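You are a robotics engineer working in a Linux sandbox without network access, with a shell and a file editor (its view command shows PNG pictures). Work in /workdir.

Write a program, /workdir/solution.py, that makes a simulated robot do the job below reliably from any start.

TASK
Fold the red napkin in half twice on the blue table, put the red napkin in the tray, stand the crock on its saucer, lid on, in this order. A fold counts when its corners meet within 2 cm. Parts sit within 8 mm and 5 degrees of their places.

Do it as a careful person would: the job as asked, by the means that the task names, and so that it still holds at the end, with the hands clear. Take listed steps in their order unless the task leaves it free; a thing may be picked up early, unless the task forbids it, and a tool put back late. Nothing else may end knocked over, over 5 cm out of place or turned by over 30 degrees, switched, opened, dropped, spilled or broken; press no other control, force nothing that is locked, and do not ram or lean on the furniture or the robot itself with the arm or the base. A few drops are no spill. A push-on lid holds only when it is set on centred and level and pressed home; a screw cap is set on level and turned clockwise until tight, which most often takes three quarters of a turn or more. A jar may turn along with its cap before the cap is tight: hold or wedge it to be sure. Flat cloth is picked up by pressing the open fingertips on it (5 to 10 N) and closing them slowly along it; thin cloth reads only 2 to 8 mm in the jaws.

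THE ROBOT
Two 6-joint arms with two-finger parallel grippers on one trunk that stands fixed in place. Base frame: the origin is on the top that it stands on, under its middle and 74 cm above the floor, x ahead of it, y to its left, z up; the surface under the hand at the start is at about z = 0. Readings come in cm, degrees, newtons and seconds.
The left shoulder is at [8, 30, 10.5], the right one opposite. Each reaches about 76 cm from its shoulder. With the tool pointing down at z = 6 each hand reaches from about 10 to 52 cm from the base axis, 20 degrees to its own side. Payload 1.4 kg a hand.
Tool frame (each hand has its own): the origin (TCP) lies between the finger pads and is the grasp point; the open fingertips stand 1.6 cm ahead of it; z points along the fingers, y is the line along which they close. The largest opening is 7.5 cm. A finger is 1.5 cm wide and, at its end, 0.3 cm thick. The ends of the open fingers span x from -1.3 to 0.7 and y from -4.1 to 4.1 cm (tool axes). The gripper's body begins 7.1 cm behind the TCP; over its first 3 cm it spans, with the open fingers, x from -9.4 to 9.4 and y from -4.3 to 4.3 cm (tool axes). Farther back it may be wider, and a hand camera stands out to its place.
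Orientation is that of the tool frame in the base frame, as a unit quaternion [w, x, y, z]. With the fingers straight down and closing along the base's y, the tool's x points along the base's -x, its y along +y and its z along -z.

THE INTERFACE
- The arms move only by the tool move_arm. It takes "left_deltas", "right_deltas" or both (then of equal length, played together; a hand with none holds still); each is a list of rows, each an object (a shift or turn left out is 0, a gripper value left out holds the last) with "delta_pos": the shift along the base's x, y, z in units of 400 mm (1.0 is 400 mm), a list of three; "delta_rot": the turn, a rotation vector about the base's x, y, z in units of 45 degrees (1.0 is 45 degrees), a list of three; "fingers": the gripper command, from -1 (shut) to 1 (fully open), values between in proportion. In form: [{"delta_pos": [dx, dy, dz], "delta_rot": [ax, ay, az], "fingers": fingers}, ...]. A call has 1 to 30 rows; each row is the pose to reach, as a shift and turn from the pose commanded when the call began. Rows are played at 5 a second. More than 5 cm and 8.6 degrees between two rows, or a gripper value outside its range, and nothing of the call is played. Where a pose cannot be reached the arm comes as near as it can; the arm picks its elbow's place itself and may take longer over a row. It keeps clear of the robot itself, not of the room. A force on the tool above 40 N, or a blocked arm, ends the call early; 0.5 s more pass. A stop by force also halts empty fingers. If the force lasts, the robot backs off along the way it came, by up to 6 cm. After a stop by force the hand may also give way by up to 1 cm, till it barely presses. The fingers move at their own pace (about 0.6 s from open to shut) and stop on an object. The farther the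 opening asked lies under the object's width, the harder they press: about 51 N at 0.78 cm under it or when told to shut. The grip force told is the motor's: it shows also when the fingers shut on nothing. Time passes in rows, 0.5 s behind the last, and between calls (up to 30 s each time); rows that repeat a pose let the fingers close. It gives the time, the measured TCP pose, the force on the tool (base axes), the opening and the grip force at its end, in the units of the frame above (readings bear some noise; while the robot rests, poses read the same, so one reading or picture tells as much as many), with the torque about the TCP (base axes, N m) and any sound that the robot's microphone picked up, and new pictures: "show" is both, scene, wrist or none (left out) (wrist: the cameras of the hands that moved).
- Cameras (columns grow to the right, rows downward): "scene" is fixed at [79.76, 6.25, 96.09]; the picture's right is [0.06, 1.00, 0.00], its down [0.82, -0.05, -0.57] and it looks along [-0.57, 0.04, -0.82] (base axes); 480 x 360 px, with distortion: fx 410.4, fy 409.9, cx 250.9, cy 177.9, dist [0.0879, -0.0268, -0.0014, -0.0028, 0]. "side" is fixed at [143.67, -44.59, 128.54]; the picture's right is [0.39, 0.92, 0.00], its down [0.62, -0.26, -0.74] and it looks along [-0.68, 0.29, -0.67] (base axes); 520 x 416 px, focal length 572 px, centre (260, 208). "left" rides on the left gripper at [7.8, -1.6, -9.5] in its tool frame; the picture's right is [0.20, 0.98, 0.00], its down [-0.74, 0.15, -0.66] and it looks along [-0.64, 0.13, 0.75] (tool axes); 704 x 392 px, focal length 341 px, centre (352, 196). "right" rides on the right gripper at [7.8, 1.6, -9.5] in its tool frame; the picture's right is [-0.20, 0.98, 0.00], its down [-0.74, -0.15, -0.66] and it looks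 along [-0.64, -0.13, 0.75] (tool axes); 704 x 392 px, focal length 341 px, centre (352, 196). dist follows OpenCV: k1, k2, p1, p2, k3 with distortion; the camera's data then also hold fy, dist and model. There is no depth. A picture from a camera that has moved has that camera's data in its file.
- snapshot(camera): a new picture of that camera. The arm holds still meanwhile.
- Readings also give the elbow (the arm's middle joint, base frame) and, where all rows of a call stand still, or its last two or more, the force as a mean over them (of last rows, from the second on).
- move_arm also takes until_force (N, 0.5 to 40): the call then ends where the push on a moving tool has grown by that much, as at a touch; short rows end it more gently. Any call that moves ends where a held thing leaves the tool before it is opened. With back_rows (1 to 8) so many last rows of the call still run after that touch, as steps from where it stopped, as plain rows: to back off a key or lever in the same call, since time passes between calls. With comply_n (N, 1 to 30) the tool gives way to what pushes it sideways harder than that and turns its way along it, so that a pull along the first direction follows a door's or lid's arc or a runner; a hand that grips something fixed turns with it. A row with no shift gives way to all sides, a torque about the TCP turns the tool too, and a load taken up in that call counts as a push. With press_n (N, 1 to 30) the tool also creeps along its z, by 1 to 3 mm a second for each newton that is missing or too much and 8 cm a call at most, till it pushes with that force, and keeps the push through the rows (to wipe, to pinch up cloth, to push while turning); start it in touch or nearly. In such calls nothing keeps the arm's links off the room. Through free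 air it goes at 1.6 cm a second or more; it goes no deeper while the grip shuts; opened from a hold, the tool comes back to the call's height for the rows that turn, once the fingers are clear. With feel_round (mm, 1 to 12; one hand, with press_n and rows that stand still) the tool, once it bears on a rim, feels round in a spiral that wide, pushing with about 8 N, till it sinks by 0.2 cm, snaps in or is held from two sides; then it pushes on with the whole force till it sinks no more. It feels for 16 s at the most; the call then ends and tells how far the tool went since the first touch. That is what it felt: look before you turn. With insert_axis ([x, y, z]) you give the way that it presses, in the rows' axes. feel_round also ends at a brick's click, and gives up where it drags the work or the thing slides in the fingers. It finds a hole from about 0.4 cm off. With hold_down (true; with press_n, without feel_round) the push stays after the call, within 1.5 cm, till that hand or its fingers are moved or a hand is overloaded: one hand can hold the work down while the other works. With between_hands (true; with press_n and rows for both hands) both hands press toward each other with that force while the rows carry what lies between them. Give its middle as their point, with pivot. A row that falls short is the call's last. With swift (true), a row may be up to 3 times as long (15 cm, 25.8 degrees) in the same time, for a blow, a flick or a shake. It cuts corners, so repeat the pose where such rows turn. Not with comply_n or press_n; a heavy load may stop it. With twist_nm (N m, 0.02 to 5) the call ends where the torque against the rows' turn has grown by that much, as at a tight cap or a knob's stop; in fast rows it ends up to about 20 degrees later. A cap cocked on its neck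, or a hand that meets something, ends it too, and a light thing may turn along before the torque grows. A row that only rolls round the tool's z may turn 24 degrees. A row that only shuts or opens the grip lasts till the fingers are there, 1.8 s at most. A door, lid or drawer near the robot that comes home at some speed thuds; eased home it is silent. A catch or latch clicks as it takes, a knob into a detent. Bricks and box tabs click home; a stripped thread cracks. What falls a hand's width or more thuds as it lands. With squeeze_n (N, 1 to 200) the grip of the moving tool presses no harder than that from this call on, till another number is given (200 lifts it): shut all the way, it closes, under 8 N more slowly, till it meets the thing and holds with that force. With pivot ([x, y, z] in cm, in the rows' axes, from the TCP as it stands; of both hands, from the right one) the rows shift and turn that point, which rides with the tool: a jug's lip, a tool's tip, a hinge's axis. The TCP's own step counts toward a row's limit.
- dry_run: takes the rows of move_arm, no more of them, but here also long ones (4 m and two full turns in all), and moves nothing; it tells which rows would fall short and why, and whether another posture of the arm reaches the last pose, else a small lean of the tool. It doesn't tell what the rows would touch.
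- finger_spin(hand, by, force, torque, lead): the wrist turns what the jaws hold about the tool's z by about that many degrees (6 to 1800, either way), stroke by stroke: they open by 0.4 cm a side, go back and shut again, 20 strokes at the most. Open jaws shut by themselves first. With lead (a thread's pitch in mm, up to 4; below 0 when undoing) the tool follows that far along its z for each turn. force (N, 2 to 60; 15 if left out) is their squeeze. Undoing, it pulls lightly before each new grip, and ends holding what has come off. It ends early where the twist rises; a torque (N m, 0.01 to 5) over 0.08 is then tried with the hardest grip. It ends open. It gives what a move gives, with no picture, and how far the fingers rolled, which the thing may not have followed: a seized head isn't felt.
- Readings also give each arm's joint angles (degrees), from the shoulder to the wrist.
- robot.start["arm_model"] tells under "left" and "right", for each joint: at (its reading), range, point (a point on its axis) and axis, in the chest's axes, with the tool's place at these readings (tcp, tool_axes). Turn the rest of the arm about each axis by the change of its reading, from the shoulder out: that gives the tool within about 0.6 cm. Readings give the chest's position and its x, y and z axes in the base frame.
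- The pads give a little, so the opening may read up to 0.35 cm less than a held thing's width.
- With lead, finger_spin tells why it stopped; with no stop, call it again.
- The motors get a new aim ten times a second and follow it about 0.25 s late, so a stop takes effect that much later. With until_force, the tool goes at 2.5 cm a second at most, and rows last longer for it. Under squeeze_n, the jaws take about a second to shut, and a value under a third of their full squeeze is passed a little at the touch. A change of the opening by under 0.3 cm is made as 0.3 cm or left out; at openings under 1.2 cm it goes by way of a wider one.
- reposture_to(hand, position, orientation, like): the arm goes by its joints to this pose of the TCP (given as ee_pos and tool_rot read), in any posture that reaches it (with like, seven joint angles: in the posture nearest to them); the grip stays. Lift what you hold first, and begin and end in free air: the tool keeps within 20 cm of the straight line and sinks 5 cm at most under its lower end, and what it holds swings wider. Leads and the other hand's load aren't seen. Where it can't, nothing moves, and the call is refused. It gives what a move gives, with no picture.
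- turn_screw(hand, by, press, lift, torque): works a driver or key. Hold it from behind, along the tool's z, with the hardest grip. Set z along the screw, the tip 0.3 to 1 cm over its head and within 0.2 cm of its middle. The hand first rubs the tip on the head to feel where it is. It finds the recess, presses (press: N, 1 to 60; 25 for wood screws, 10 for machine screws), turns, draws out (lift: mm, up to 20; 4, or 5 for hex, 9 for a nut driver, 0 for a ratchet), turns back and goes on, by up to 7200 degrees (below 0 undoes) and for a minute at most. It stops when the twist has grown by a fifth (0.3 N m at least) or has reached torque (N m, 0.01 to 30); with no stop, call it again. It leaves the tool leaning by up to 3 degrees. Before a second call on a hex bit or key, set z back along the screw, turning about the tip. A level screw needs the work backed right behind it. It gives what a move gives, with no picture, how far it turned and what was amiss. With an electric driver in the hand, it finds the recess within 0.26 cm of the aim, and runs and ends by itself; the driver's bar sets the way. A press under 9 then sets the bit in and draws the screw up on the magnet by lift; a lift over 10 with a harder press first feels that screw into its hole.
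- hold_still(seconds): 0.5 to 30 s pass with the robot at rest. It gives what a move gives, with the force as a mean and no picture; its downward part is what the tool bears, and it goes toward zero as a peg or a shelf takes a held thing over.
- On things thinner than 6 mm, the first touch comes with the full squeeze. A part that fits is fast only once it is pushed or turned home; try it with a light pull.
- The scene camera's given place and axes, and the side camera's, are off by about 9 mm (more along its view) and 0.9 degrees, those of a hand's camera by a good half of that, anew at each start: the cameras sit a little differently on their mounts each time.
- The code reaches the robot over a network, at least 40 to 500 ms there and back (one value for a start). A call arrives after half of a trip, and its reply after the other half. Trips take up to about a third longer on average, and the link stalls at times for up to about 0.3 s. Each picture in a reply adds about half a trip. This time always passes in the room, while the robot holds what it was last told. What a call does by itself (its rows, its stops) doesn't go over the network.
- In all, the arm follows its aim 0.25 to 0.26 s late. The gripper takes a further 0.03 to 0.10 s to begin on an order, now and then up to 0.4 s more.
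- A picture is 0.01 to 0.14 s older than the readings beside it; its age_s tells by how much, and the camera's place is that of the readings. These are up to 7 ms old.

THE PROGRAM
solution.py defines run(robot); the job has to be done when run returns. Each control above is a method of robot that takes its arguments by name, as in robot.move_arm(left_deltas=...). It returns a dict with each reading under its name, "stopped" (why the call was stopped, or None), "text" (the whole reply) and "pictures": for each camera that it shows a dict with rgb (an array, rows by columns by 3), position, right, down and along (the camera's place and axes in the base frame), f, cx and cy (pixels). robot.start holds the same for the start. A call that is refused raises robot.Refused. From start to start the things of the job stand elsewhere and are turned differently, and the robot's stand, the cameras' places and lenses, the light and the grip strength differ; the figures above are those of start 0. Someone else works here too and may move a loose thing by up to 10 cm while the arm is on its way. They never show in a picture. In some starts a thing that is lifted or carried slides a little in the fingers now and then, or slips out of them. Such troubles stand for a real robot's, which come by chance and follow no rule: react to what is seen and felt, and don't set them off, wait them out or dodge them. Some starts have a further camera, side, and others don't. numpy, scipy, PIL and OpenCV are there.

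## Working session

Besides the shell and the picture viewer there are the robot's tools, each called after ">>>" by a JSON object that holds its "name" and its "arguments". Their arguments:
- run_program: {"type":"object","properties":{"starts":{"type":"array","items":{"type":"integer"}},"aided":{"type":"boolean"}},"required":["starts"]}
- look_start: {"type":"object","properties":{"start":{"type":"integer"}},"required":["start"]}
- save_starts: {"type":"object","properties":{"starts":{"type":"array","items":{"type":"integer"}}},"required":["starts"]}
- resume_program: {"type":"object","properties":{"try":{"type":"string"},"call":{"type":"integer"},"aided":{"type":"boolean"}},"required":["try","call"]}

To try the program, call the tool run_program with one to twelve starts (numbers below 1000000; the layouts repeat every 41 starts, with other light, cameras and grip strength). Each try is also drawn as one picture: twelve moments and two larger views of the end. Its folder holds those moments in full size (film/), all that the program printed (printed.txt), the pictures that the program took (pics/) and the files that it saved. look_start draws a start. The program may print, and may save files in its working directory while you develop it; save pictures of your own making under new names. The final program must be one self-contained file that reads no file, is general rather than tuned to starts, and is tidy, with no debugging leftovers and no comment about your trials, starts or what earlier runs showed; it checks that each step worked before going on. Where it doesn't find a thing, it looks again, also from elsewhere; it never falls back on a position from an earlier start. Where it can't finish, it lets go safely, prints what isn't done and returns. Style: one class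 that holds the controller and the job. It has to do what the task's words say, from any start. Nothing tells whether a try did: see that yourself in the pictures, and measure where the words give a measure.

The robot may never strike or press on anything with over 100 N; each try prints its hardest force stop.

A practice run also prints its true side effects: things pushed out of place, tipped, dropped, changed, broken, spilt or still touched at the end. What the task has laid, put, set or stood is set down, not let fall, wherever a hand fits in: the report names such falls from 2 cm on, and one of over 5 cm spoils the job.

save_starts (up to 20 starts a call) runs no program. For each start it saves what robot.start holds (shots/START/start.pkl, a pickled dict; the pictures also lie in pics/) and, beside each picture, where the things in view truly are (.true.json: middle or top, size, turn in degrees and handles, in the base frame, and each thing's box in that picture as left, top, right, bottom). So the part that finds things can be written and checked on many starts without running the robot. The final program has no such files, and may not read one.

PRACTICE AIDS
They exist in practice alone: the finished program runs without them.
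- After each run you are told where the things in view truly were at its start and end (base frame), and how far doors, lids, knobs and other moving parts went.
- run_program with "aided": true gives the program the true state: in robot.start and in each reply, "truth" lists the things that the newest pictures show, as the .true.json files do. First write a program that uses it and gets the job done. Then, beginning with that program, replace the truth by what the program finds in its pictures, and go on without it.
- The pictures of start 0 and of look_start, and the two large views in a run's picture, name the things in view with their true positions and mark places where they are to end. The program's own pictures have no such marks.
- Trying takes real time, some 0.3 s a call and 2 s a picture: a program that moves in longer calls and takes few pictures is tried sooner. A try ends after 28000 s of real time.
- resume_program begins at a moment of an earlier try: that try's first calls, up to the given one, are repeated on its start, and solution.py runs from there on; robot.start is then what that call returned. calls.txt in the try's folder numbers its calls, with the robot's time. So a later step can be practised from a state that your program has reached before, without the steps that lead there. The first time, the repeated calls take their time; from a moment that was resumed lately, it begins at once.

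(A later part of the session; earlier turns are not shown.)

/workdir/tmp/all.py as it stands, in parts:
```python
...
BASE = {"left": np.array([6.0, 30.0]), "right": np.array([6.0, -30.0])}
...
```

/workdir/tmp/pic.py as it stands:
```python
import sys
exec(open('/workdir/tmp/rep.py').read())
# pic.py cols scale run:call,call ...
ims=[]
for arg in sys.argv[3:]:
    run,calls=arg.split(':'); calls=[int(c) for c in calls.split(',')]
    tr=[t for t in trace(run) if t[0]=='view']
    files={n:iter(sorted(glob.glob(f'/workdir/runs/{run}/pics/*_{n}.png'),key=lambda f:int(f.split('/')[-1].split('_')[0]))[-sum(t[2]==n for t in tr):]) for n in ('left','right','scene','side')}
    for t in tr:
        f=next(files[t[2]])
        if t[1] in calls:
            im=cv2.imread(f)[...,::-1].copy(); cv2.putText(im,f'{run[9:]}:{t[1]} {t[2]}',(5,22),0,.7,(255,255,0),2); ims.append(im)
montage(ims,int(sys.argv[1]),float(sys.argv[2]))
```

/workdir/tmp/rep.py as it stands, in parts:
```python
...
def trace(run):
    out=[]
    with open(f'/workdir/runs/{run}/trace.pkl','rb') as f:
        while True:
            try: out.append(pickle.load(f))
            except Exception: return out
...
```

View /workdir/tmp/m.png

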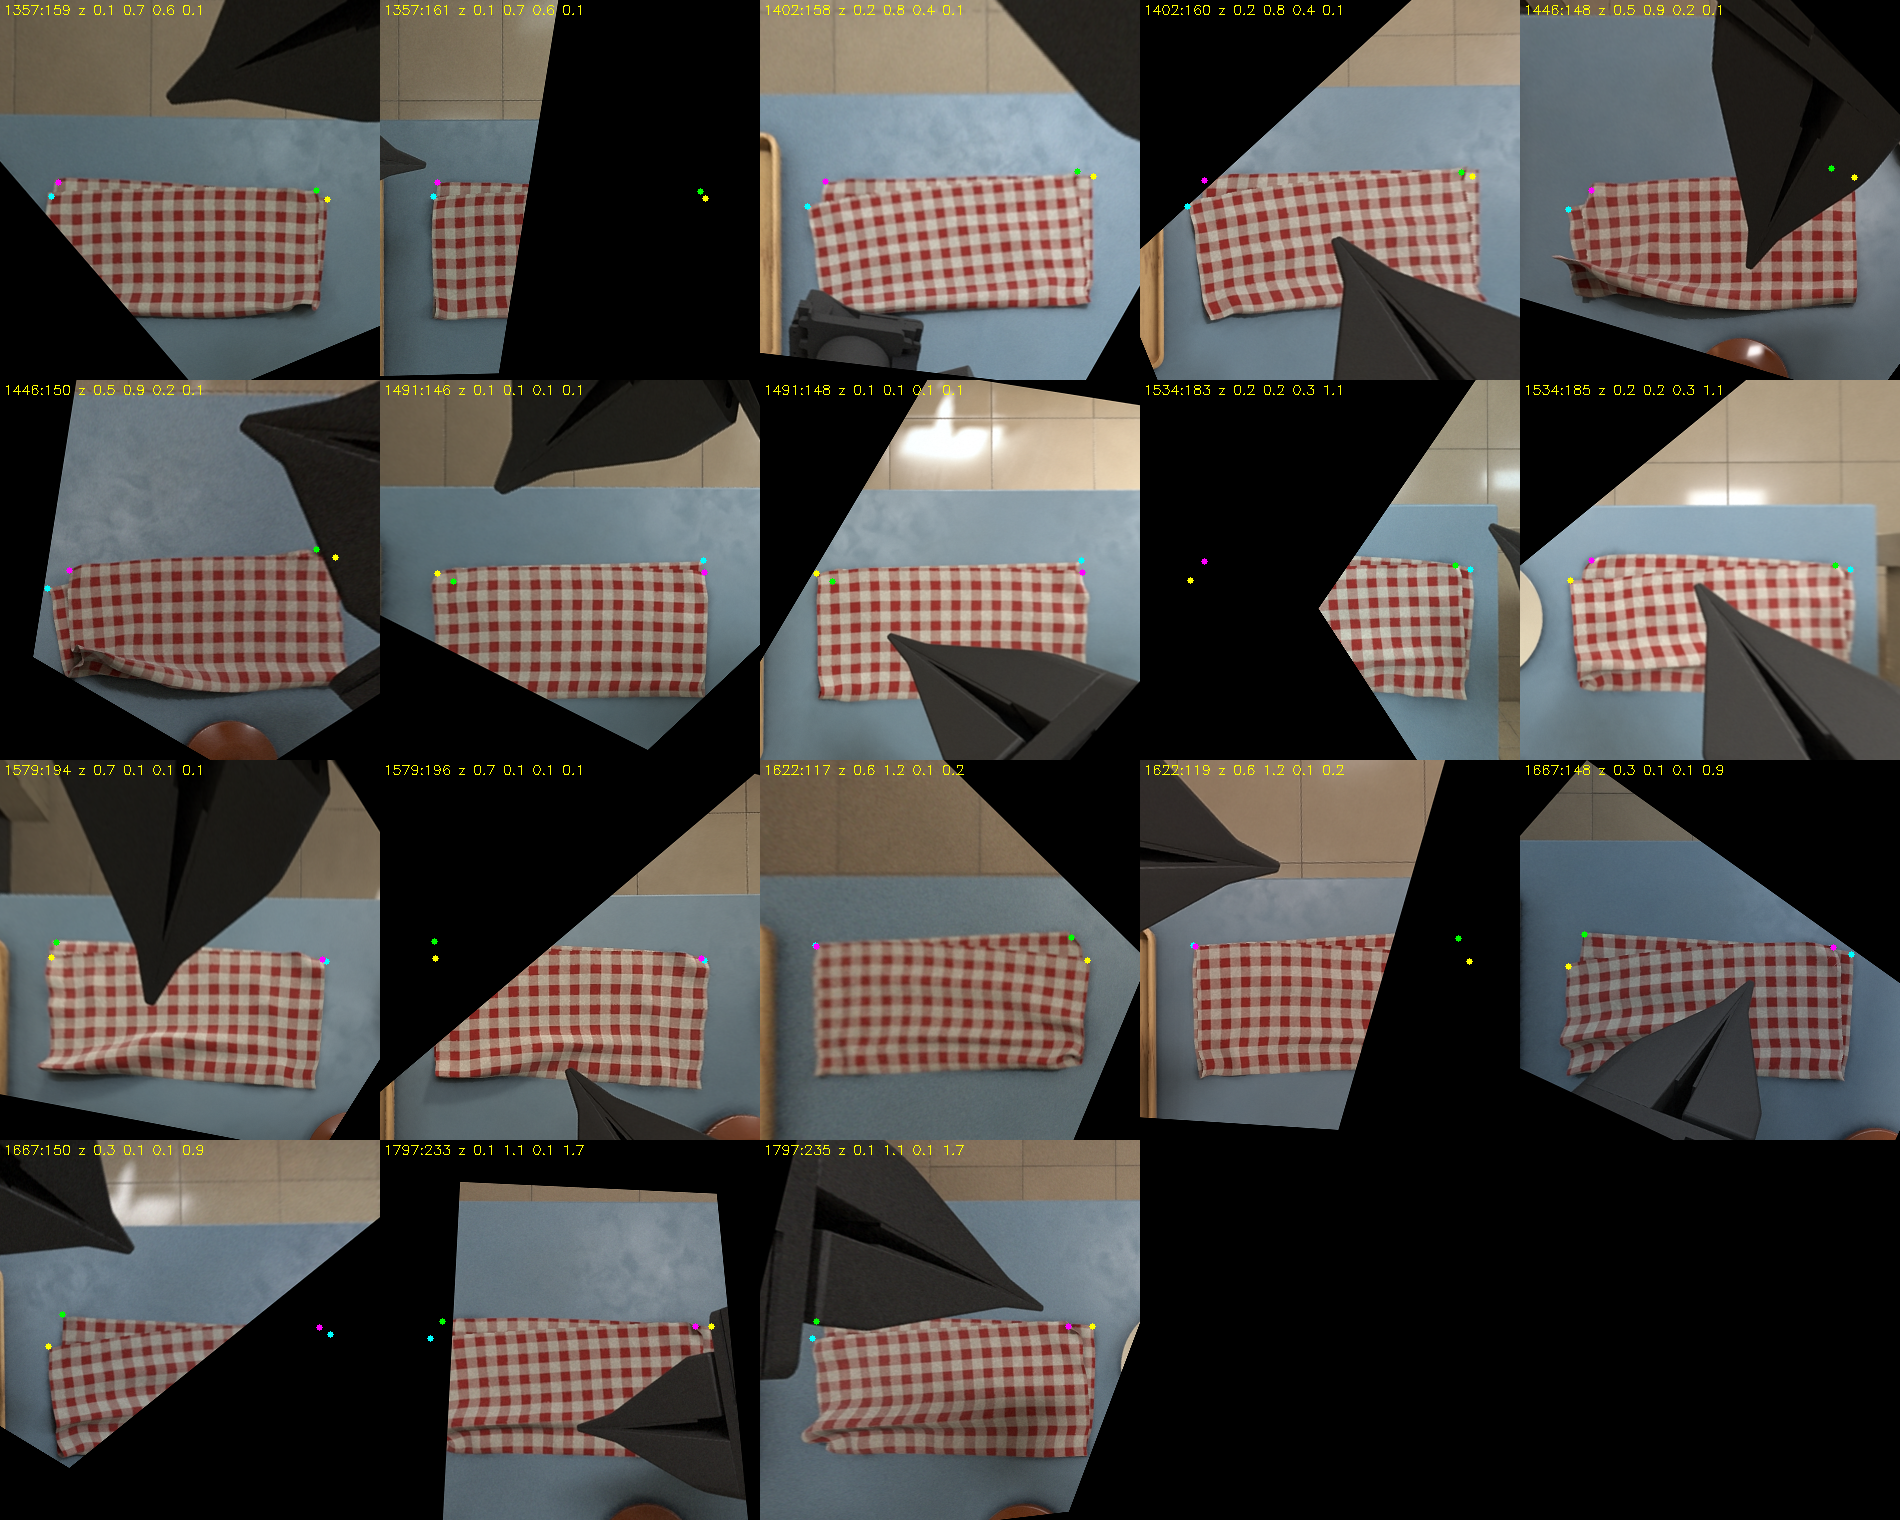

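```bash
cd /workdir; cat > tmp/f5.py <<'EOF'
import sys
exec(open('/workdir/tmp/rep.py').read())
np.set_printoptions(precision=1,suppress=True,linewidth=200,sign=' ')
for run in sorted(glob.glob(f'/workdir/runs/{sys.argv[1]}_*')):
    T=trace(run.split('/')[-1]); E=[t for t in T if t[0]=='ev']
    for i,e in enumerate(E):
        if e[2]!='pinch' or len(e[3]['grips'])>1 or i+1==len(E): continue
        C=e[3]['C']; D=np.linalg.norm(C[:,None]-C[None],axis=2)
        if D.max()<15: continue
        (h,(p,R,way)),=e[3]['grips'].items(); n=E[i+1][3]; ks=np.argsort(np.linalg.norm(C[:,:2]-p,axis=1))[:2]; ks=ks[np.argsort(-C[ks,2])]
        A=np.array([way,[-way[1],way[0]]]).T; s=np.sign(((C[ks[0],:2]-p)@A)[1]); A[:,1]*=s
        print(run[-4:],E[i+1][1],h[0],'reach %.0f'%np.linalg.norm(p-BASE[h]),'lean %.0f'%math.degrees(math.acos(-R[2,2])),'w',n['w'][h],*[f"| {k} at {(C[k,:2]-p)@A} z{C[k,2]} moved {(n['C'][k,:2]-C[k,:2])@A} z{n['C'][k,2]}" for k in ks])
EOF
timeout 300 python3 tmp/f5.py 025; rm -f tmp/m.png; timeout 100 python3 tmp/pic.py 4 0.68 025_start1357:170,190 025_start1402:168 025_start1446:160,181 025_start1491:157,173 025_start1534:194 025_start1579:205,224 025_start1622:128 025_start1667:159,175 025_start1797:244
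```

```text
1357 171 l reach 48 lean 10 w 0.21 | 1 at [-0.1  6.8] z0.7 moved [ 2. -1.] z2.4 | 0 at [-1.4  6.2] z0.1 moved [ 1.8 -2.5] z0.1
1357 191 l reach 47 lean 5 w 0.22 | 1 at [-0.9  7.3] z0.9 moved [ 2.7 -0.5] z1.9 | 0 at [-2.   6.1] z0.1 moved [ 2.2 -1.3] z0.1
1357 213 l reach 45 lean 5 w 0.22 | 1 at [-1.7  6.5] z1.1 moved [ 3.  -0.6] z1.7 | 0 at [-2.6  5.7] z0.1 moved [ 2.5 -1.6] z0.1
1402 169 r reach 36 lean 2 w 0.24 | 1 at [ 0.5  7.4] z0.8 moved [ 1.1 -2.1] z2.1 | 0 at [-1.5  7.2] z0.2 moved [ 1.  -4.3] z1.8
1402 186 r reach 35 lean 2 w 0.24 | 1 at [-1.8  6.1] z0.8 moved [ 2.7 -2.9] z2.8 | 0 at [-3.3  4.7] z0.1 moved [ 4.3 -1.7] z4.7
1402 206 r reach 34 lean 2 w 0.24 | 1 at [-2.1  4.7] z0.4 moved [ 3.7 -0.2] z2.2 | 0 at [-3.9  4.1] z0.1 moved [ 5.  -0.5] z1.8
1446 161 r reach 48 lean 10 w 0.21 | 2 at [-1.9  4.9] z0.2 moved [ 3.5 -2.1] z1.1 | 3 at [ 1.   6.7] z0.1 moved [ 2.8 -0.8] z0.1
1446 182 r reach 45 lean 2 w 0.26 | 2 at [-1.9  6.2] z1.0 moved [ 1.2 -2.8] z1.2 | 3 at [ 1.5  8.8] z0.1 moved [-0.2 -2.2] z0.1
1491 158 l reach 48 lean 10 w 0.16 | 3 at [-1.1  6.6] z0.1 moved [ 1.3 -2.9] z0.5 | 2 at [-0.9  8. ] z0.1 moved [-0.8 -1.6] z0.1
1491 174 l reach 47 lean 5 w 0.24 | 3 at [-1.5  5.1] z0.4 moved [ 2.9 -1. ] z2.4 | 2 at [-2.  7.] z0.1 moved [ 3.1 -2.6] z0.7
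1491 196 l reach 45 lean 2 w 0.24 | 3 at [-1.7  4.7] z1.0 moved [ 4.4 -1.5] z0.6 | 2 at [-3.3  4.3] z0.1 moved [ 3.4 -1.3] z0.1
1534 195 r reach 32 lean 2 w 0.25 | 2 at [-1.3  6.8] z0.3 moved [ 2.1 -3.5] z1.5 | 1 at [ 0.4  7.2] z0.2 moved [ 0.9 -2.3] z2.3
1534 215 r reach 31 lean 2 w 0.25 | 2 at [-2.5  4.5] z0.8 moved [ 2.1 -1.7] z1.4 | 1 at [-0.3  6. ] z0.1 moved [ 2.3 -0.4] z4.3
1534 236 r reach 31 lean 2 w 0.25 | 2 at [-2.7  4.1] z0.7 moved [ 3.5  1. ] z1.5 | 1 at [-0.7  5.7] z0.1 moved [ 1.6 -0.7] z3.1
1579 206 r reach 53 lean 25 w 0.25 | 0 at [-1.7  5.6] z0.7 moved [ 3.8 -0.8] z2.3 | 1 at [-1.8  7.7] z0.1 moved [ 2.1 -4.6] z0.4
1579 225 r reach 52 lean 15 w 0.3 | 0 at [-1.4  6.2] z0.5 moved [ 3.2 -0.7] z0.5 | 1 at [-3.   5.7] z0.1 moved [ 2.5 -1.3] z0.1
1622 129 l reach 31 lean 2 w 0.48 | 3 at [-1.4  7.4] z0.2 moved [ 1.3 -1.9] z1.7 | 2 at [-1.6  7.6] z0.1 moved [ 1.2 -2.5] z0.8
1667 160 l reach 46 lean 5 w 0.73 | 3 at [ 0.9  7.1] z0.9 moved [ 1.3 -0.8] z1.7 | 2 at [-1.5  6.7] z0.1 moved [ 1.5 -1.3] z0.1
1667 176 l reach 45 lean 2 w 0.21 | 3 at [-0.1  7.1] z0.6 moved [ 1.7 -1.7] z0.9 | 2 at [-2.2  6.4] z0.1 moved [ 2.  -1.8] z0.1
1667 193 l reach 44 lean 2 w 0.21 | 3 at [-1.1  6.7] z0.6 moved [ 1.6 -1. ] z2.4 | 2 at [-3.3  6.1] z0.1 moved [ 2.2 -2. ] z0.5
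1797 245 r reach 29 lean 2 w 0.42 | 3 at [ 1.3  6.9] z1.7 moved [ 1.9 -0.6] z3.8 | 0 at [-0.9  7.4] z0.1 moved [ 2.2 -2.1] z1.3
```

View /workdir/tmp/m.png

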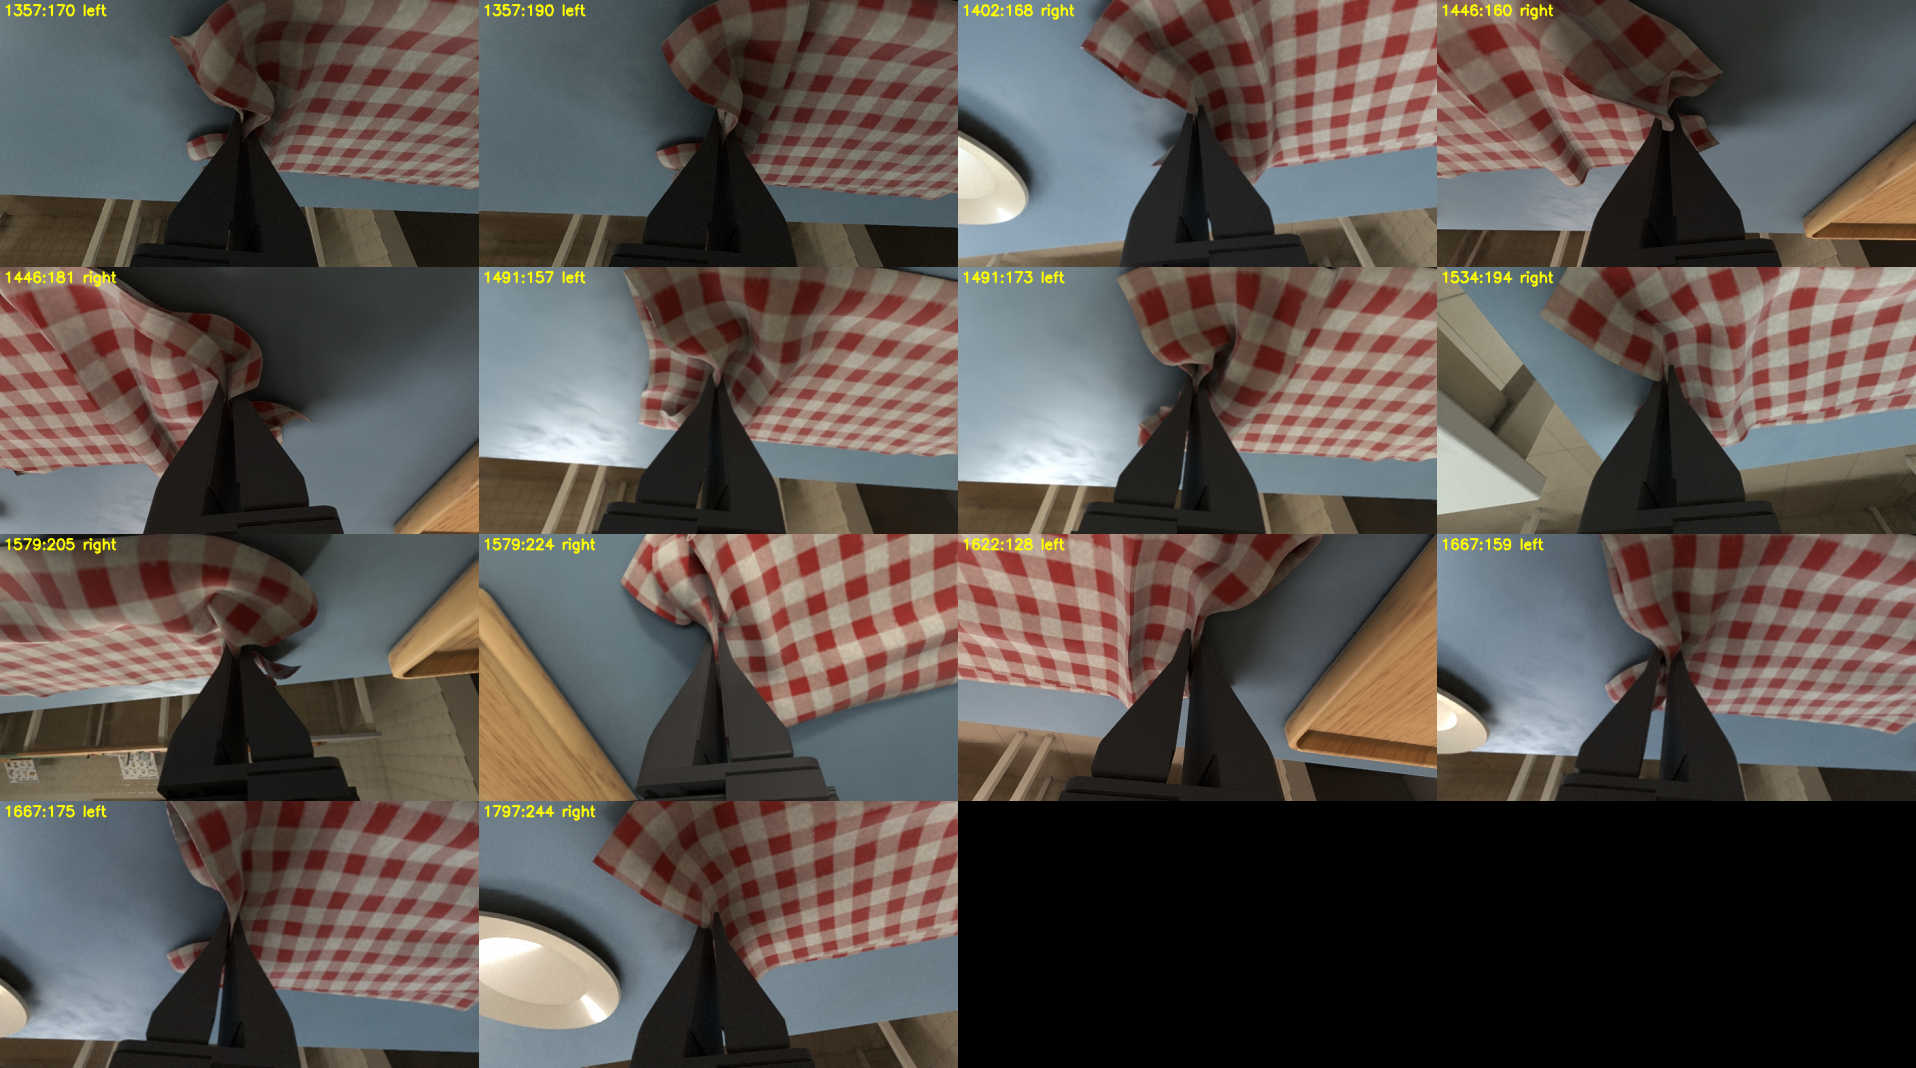

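```bash
cd /workdir; cat dev_bak018/p6_fold.py; ls dev_bak018 tmp | tr '\n' ' '
```

```text
    # ------------------------------------------------------------ folding

    OPENING, ROUTE, HEIGHT = 4.0, None, 2.3

    def drawn(self, before, ends):
        """Where two corners have got to since a picture of the scene; None if they are not seen."""
        after = self.look("scene")
        found = [drift(before, after, p) for p in ends]
        fit, shift = max(found, key=lambda f: f[0])
        return None if fit < 0.8 else ends + [s if f > 0.8 and np.linalg.norm(s - shift) < 1.9 else shift for f, s in found]

    def carry_over(self, spots, before, starts, ends, short):
        """Carry the side between the corners starts, pinched at these spots, over to that between the ends.

        The ends lay there in the picture before. Each spot is let go above its mirror image, or so much short of it.
        """
        def goals(now):
            offsets = [square_to(starts, way) @ (spots[h][:2] - starts[k]) for k, h in enumerate(hands)]
            return {h: now[k] + (offsets[k] * (1, -1) - (0, short)) @ square_to(now, way) for k, h in enumerate(hands)}

        def poses(hand, goal, stops):
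            """The tool's x turns over with the cloth, but is kept from standing steeply."""
            start, x = spots[hand][:2], first[hand]
            half, level = np.linalg.norm(goal - start) / 2, np.sign(x @ axis) * abs(x[:2] @ way) ** 3 * axis
            return [(vec(*(start + s * (goal - start)), max(z * half, self.HEIGHT)),
                     aligned(turn(axis, slope) @ x + math.sin(math.radians(slope)) * level, turn(axis, 30 * s) @ -UP))
                    for s, z, slope in stops]
        hands = [h for h in HANDS if h in spots]
        way = square_to(starts + ends, ends.mean(0) - starts.mean(0))[1]
        axis = np.cross(UP, vec(*way, 0))
        first = {h: unit(self.pose(h)[1][:, 0] * (1, 1, 0)) for h in hands}
        now = self.drawn(before, ends)
        if now is None:
            raise Unfinished("the napkin has left its place")
        self.carry({h: poses(h, goal, ((0.2, 0.45, 60), (0.5, 0.9, 90))) for h, goal in goals(now).items()}, step=2.2)
        later = self.drawn(before, ends)
        now = now if later is None else later
        ways = {h: poses(h, goal, ((0.75, 0.52, 120), (0.9, 0.25, 155), (1, 0, 180))) for h, goal in goals(now).items()}
        self.carry(ways, step=2.2)
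        turns = {h: self.true(h, self.aimed(h))[1] for h in hands}
        self.settle({h: (ways[h][-1][0] - 1.6 * R[:, 2], R) for h, R in turns.items()}, tries=2)
        self.release(hands)
        return now

    def release(self, hands):
        self.let_go(hands, 3.0)

    def folded(self, middle, ahead, length, height):
        """The outline and the corners of the folded napkin."""
        shape = self.map_napkin(HANDS, ring(middle, 0.4 * length + 4, height), sharp=6.0)
        return shape, corners(shape, ahead)

    def check(self, shape, box, length):
        if np.abs(sides(box) - (SIDE / 2, length, SIDE / 2, length)).max() > 1.3 or ragged(shape.rim, box) > 1.0:
            raise Unfinished("the napkin's corners do not meet")

    def fold_once(self, box, grips):
        """Carry the near corners of the flat napkin over to the far ones; its corners then."""
        way = unit(box[0] + box[3] - box[1] - box[2])
        middle = box.mean(0) + SIDE / 4 * way
        self.rest(*HANDS)
        before = self.look("scene")
        self.carry_over(self.take_side(grips), before, box[list(NEAR)], box[list(FAR)], 0.3 * self.HEIGHT)
        self.loose = box[FAR[HANDS.index(self.near)]]
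        shape, box = self.folded(middle, way, SIDE, 0.6)
        self.check(shape, box, SIDE)
        return box

    def second_folds(self, box, shifts):
        """Ways to fold the doubled napkin after shifting it, best first: shift, hand, grip, and the corners of both ends."""
        def strain(hand, point):
            return max(0, abs(np.linalg.norm(point - BASE[hand]) - 33) - 9)
        options, taker = [], self.nearer_hand("tray")
        for n, shift in enumerate(shifts):
            edge = border(box + shift)
            passing = min(self.clearance(border(box + s * shift)).min() for s in (0.25, 0.5, 0.75, 1))
            if not shift.any() or passing > min(0.5, self.clearance(border(box)).min() - 1) and self.margin(edge) > 0:
                cost = 3 * max(0, 3.5 - self.clearance(edge).min()) + 0.1 * np.linalg.norm(shift) + 2 * shift.any()
                for ks in ([0, 1, 3, 2], [3, 2, 0, 1]):
                    start, end = (box[ks] + shift).reshape(2, 2, 2)
                    cramped = max(0, 3 - min(self.clearance(end[0]), self.margin(end[0])))
                    onward = strain(taker, end[0]) + 0.2 * np.linalg.norm(end[0] - self.places["tray"][:2]) + 3 * cramped
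                    options += [(cost + strain(h, start.mean(0)) + strain(h, end.mean(0)) + onward, n, h, ks) for h in HANDS]
        for _, n, hand, ks in sorted(options)[:60]:
            start, end = (box[ks] + shifts[n]).reshape(2, 2, 2)
            way, rested = square_to(start, end[0] - start[0])[1], REST[OTHER[hand]]
            grip = self.edge_grip(hand, start.mean(0), way, 6.0, 2, other=rested, askew=10)
            if grip and self.stance(hand, end.mean(0) - 4 * way, way, 3.0, rested, askew=10) is not None:
                yield shifts[n], hand, grip, start, end

    def shove(self, box, shift):
        """Slide the folded napkin over the table with the fingertips; by how much."""
        point, across = box.mean(0) + 2.5 * unit(shift), unit(box[0] - box[3])
        for hand in sorted(HANDS, key=lambda h: np.linalg.norm(point - BASE[h])):
            R = self.stance(hand, point, across, 7.5, REST[OTHER[hand]], askew=30)
            if R is not None:
                self.rest(OTHER[hand])
                depth = self.press({hand: Grip(point, R, across)}, 7.5)[hand]
                self.nudge({hand: vec(*shift, 0)}, step=1.2)
                self.nudge({hand: (7 + depth) * UP})
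                self.loose = self.loose + shift
                return shift
        return 0 * shift

    def fold_again(self, box):
        """Carry one end of the doubled napkin over to the other; the corners then, the open one first."""
        axes = square_to(box[[0, 3]], box[0] - box[1])
        shifts = [vec(aside, -ahead) @ axes for ahead in range(0, 17, 2) for aside in range(-8, 9, 2)]
        shift = next(self.second_folds(box, shifts), [np.zeros(2)])[0]
        if shift.any():
            box = self.folded(box.mean(0) + self.shove(box, shift), axes[1], SIDE, 0.6)[1]
        self.smooth(box, FAR)
        box = self.folded(box.mean(0), box[0] - box[1], SIDE, 0.6)[1]
        _, hand, grip, start, end = next(self.second_folds(box, [np.zeros(2)]), [None] * 5)
        if hand is None:
            raise Unfinished("the doubled napkin is out of reach")
        self.rest(*HANDS)
        before = self.look("scene")
        spots = self.pinch({hand: grip}, 6.0, within=0.15)
        if self.width(hand) <= 0.11:
            raise Unfinished("the doubled napkin could not be pinched")
        end = self.carry_over(spots, before, start, end, 0.0)
        return self.tidied(end.mean(0) - SIDE / 4 * grip.way, end[0], 1.0)

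    def quartered(self, middle, corner, height):
        """The outline and the corners of the twice folded napkin, the open one first."""
        shape, box = self.folded(middle, corner - middle, SIDE / 2, height)
        box = np.roll(box, -np.linalg.norm(box - corner, axis=1).argmin(), 0)
        self.loose = box[0]
        return shape, box

    def tidied(self, middle, corner, height):
        """Stroke the open corner of the twice folded napkin flat and check the folds; its corners."""
        self.smooth(self.quartered(middle, corner, height)[1], [0])
        shape, box = self.quartered(middle, corner, height)
        self.check(shape, box, SIDE / 2)
        return box

    def to_tray(self, box):
        """Take the folded napkin by its four corners together and lay it in the middle of the tray."""
        hand = min(HANDS, key=lambda h: max(np.linalg.norm(p[:2] - BASE[h]) for p in (box[0], self.places["tray"])))
        for _ in range(3):
            grip = self.edge_grip(hand, box[0], diagonal(box, 0), 6.0, 3, other=REST[OTHER[hand]], askew=20)
            if grip:
                break
            shift = self.shove(box, 5 * unit(self.middle[:2] - box[0]))
            box = self.quartered(box.mean(0) + shift, box[0] + shift, 1.0)[1]
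        else:
            raise Unfinished("the folded napkin is out of reach")
        self.rest(OTHER[hand])
        self.locate("tray", hand)
        tray = self.places["tray"]
        middle, out = vec(*tray[:2], self.level(tray)), vec(*-grip.way, 0)
        spot = self.pinch({hand: grip}, 6.0)[hand] * (1, 1, 0)
        if self.width(hand) <= 0.11:
            raise Unfinished("the folded napkin could not be pinched")
        R, passed = self.pose(hand)[1], np.linspace(box.mean(0), tray[:2], 20)
        hang = self.ROUTE == "hang" or self.clearance(passed, RIMS).min() < 8 or unit(middle - spot) @ out < -0.2
        ways = [turn(UP, tray[2] + 45 + 90 * k)[:, 0] for k in range(4)]
        upright = lambda way: tool(heading(R[:, 1]) - 90 + heading(way) - heading(out))
        rolled = lambda way: abs(joints(hand, middle + 7 * way + 3 * UP, upright(way))[5])
        way = max(ways, key=lambda w: w @ (out + (not hang) * unit(middle - spot)) - max(0, rolled(w) - 105) / 20)
        end, slanted = middle + 6.6 * way, turn(np.cross(UP, way), 30) @ upright(way)
        if hang:
            top = end - 18 * way
            self.carry({hand: [(spot - 5 * out + 14 * UP, R), (spot - 5 * out + 28 * UP, R)]}, step=3.0)
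            self.carry({hand: [(top + 28 * UP, upright(way)), (top + 19 * UP, upright(way))]}, step=3.0, rest=3)
            self.carry({hand: [(end + s * (top - end) + (2.7 + 15.3 * s ** 1.15) * UP, slanted) for s in (0.75, 0.5, 0.25, 0)]}, step=2.2)
        else:
            via = end - min(16, 0.5 * np.linalg.norm(end - spot)) * way
            self.carry({hand: [(spot + 3 * out + 7.5 * UP, R), (via + 7 * UP, slanted),
                               (end - 6 * way + 5 * UP, slanted), (end + 2.7 * UP, slanted)]}, step=2.2)
        self.release([hand])
        box = self.tidied(middle[:2], (middle + 11 * way)[:2], 1.6)
        if distance_to("tray", tray, box).max() > -0.6:
            raise Unfinished("the napkin did not get into the tray")
        return box
dev_bak018: a_core.py b_exp.py build.sh dev_tail.py main.py p1_geom.py p2_vision.py p3_cloth.py p4_base.py p5_spread.py p6_fold.py p6_old.py p7_crock.py p8_job.py res.py x1.py x10.py x11.py x12.py x2.py x3.py x4.py x5.py x6.py x7.py x8.py x9.py xh.py  tmp: all.py cal.pkl cal1.py cal2.py cal3.pkl cal3.py cal4.py cal5.py cal6.py col.py crk.py crk2.py crop.py curl.py e1.py e2.py e3.py e4.py e5.py ear.py ed.py f1.py f2.py f3.py f4.py f5.py fing.py flat.py geo.py hold.py inset.py lay.py lib.py m.png ma.txt maps.py mb.txt mkres.py mock.py mockall.sh mont.py mv.py mx.py ov.py ov0.png ov1.png ov2.png ov2.py ov3.png ph.py pic.py pin.py pin.txt pin2.py pin3.py pin4.py reach.py rep.py slide.py sync.py t.py top.py trk.py undef.py w0.txt w1.txt wt.py zone.py 
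```

```bash
cd /workdir; for f in runs/018_*/log.txt; do echo == $f; grep -E "FOLD|TRAY|Unfinished|variant|SHOVE|shove" $f | cut -c1-130; done; timeout 100 python3 tmp/f3.py 018
```

```text
== runs/018_start202/log.txt
== runs/018_start206/log.txt
[156 230s] variant 5.2 2.3 None
[183 266s] FOLD1 (1.4, 30.5)
[183 266s]  > shove [[51.5, -12.3], [35.8, -12.3], [36.6, -44.5], [52.2, -43.5]] [-16.0, 1.6]
[190 280s]  < shove [-16.0, 1.6]
[249 356s] FOLD2 (3.3, 3.7)
[283 405s] Unfinished('the napkin did not get into the tray')
== runs/018_start293/log.txt
[124 174s] Unfinished('the napkin slipped out of the fingers')
[387 588s] Unfinished('the napkin slipped out of the fingers')
== runs/018_start345/log.txt
[167 232s] variant 4.0 2.3 None
[192 265s] FOLD1 (2.6, 31.1)
[192 265s]  > shove [[48.7, 0.2], [33.2, 0.3], [33.2, -31.2], [48.7, -31.3]] [-12.0, 0.0]
[199 277s]  < shove [-12.0, 0.0]
[254 350s] FOLD2 (1.7, 2.1)
[284 399s] TRAY (4.0, 5.2) [32.1, 70.2, 1.4] [33.0, 70.0, 1.1]
== runs/018_start372/log.txt
[143 229s] variant 5.2 2.3 hang
[203 304s] Unfinished('a hand did not get to the napkin')
[246 364s] variant 4.0 2.3 None
[266 390s] Unfinished('a hand did not get to the napkin')
[368 542s] variant 5.2 3.2 None
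[393 578s] FOLD1 (3.4, 31.1)
[393 578s]  > shove [[47.5, 23.5], [31.9, 24.4], [32.3, -8.2], [48.2, -7.8]] [-10.0, 1.8]
[401 592s]  < shove [-10.0, 1.8]
[462 674s] FOLD2 (2.0, 2.9)
[488 715s] Unfinished('the napkin did not get into the tray')
== runs/018_start439/log.txt
[152 212s] variant 4.0 3.2 None
[177 247s] FOLD1 (3.0, 30.6)
[177 247s]  > shove [[50.0, 6.9], [34.2, 6.9], [34.2, -25.2], [50.0, -24.6]] [-12.0, -2.0]
[184 259s]  < shove [-12.0, -2.0]
[244 332s] FOLD2 (11.9, 12.1)
[385 539s] variant 5.2 2.3 None
[413 577s] FOLD1 (3.2, 30.1)
[413 577s]  > shove [[48.7, 3.9], [33.0, 6.4], [30.3, -26.1], [46.0, -26.8]] [-10.1, -1.1]
[422 590s]  < shove [-10.1, -1.1]
[486 673s] FOLD2 (2.8, 3.7)
[527 741s] Unfinished('the napkin did not get into the tray')
== runs/018_start470/log.txt
== runs/018_start494/log.txt
[134 193s] Unfinished('a hand did not get to the napkin')
[277 395s] Unfinished('a hand did not get to the napkin')
[338 481s] variant 4.0 2.3 hang
[390 546s] FOLD1 (2.9, 30.5)
[390 546s]  > shove [[47.4, 26.7], [31.8, 27.8], [32.8, -4.4], [48.6, -4.4]] [-8.1, 1.7]
[397 558s]  < shove [-8.1, 1.7]
[452 628s] FOLD2 (1.9, 2.0)
[480 671s] Unfinished('the napkin did not get into the tray')
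== runs/018_start540/log.txt
[192 267s] variant 5.2 2.3 None
[217 302s] FOLD1 (3.4, 30.5)
[217 302s]  > shove [[51.7, 33.2], [36.2, 35.3], [34.6, 2.5], [50.7, 1.8]] [-14.1, -1.6]
[224 314s]  < shove [-14.1, -1.6]
[285 394s] FOLD2 (2.3, 4.0)
[313 431s] TRAY (2.8, 3.7) [36.9, 46.3, 1.4] [37.0, 47.1, 1.1]
== runs/018_start586/log.txt
    raise Unfinished(f"the {name} is not to be seen")
<run_path>.Unfinished: the lid is not to be seen
== runs/018_start660/log.txt
[146 204s] variant 4.0 2.3 None
[173 240s] FOLD1 (9.4, 34.4)
[399 542s] Unfinished('the napkin could not be pinched')
== runs/018_start702/log.txt
018:206 op 6.0 w 0.3 | mv0 -0.5,-1.1 -0.0,-0.1 | mv1 -0.7,-1.4 -4.0,-1.2 | st0 -0.6,-1.4 -0.4,-0.0 | st1 -0.4,-1.8 -0.7,-0.1 z [ 0.7  0.3] [ 0.3  0.2]
018:345 op 6.0 w 0.28 | mv0 -0.3, 0.1 -0.0, 0.2 | mv1 -0.2,-0.4 -1.5,-0.8 | st0 -0.4,-1.1 -0.0, 0.7 | st1 -0.3,-1.4 -0.2, 0.2 z [ 0.5  1.4] [ 0.6  0.1]
018:372 op 6.0 w 0.42 | mv0 -1.3,-2.2  0.3, 0.3 | mv1 -0.3,-2.6 -0.3,-0.7 | st0 -0.5, 0.6 -0.1,-0.1 | st1 -0.8, 0.1 -0.5,-0.6 z [ 0.8  0.3] [ 0.1  0.2]
018:439 op 6.0 w 0.82 | mv0 -0.1,-0.2 -0.2, 0.1 | mv1 -0.6, 0.3 -8.5,-8.9 | st0 -0.6,-1.7 -0.3,-0.1 | st1 -0.7,-0.7 -1.0, 0.3 z [ 0.7  0.3] [ 0.7  0.2]
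018:439 op 6.0 w 0.42 | mv0 -1.1,-1.1 -0.6,-0.5 | mv1 -0.6,-0.8 -1.2,-0.0 | st0 -1.6,-3.0 -0.3,-0.0 | st1 -1.8,-3.2 -0.7, 0.3 z [ 0.7  0.4] [ 0.3  0.1]
018:494 op 6.0 w 0.4 | mv0 -0.6,-1.7 -0.0,-0.3 | mv1 -0.2,-2.2 -1.0,-0.7 | st0 -1.4,-2.4 -1.1,-0.3 | st1 -0.4,-1.2 -0.1,-0.7 z [ 0.8  1.8] [ 1.3  0.1]
018:540 op 6.0 w 0.39 | mv0 -0.7,-1.8 -0.4,-0.3 | mv1 -0.9,-2.9 -1.4,-1.5 | st0 -1.8,-3.5 -0.0,-0.3 | st1 -2.5,-4.0 -0.5,-0.6 z [ 1.4  0.2] [ 0.2  0.1]
```

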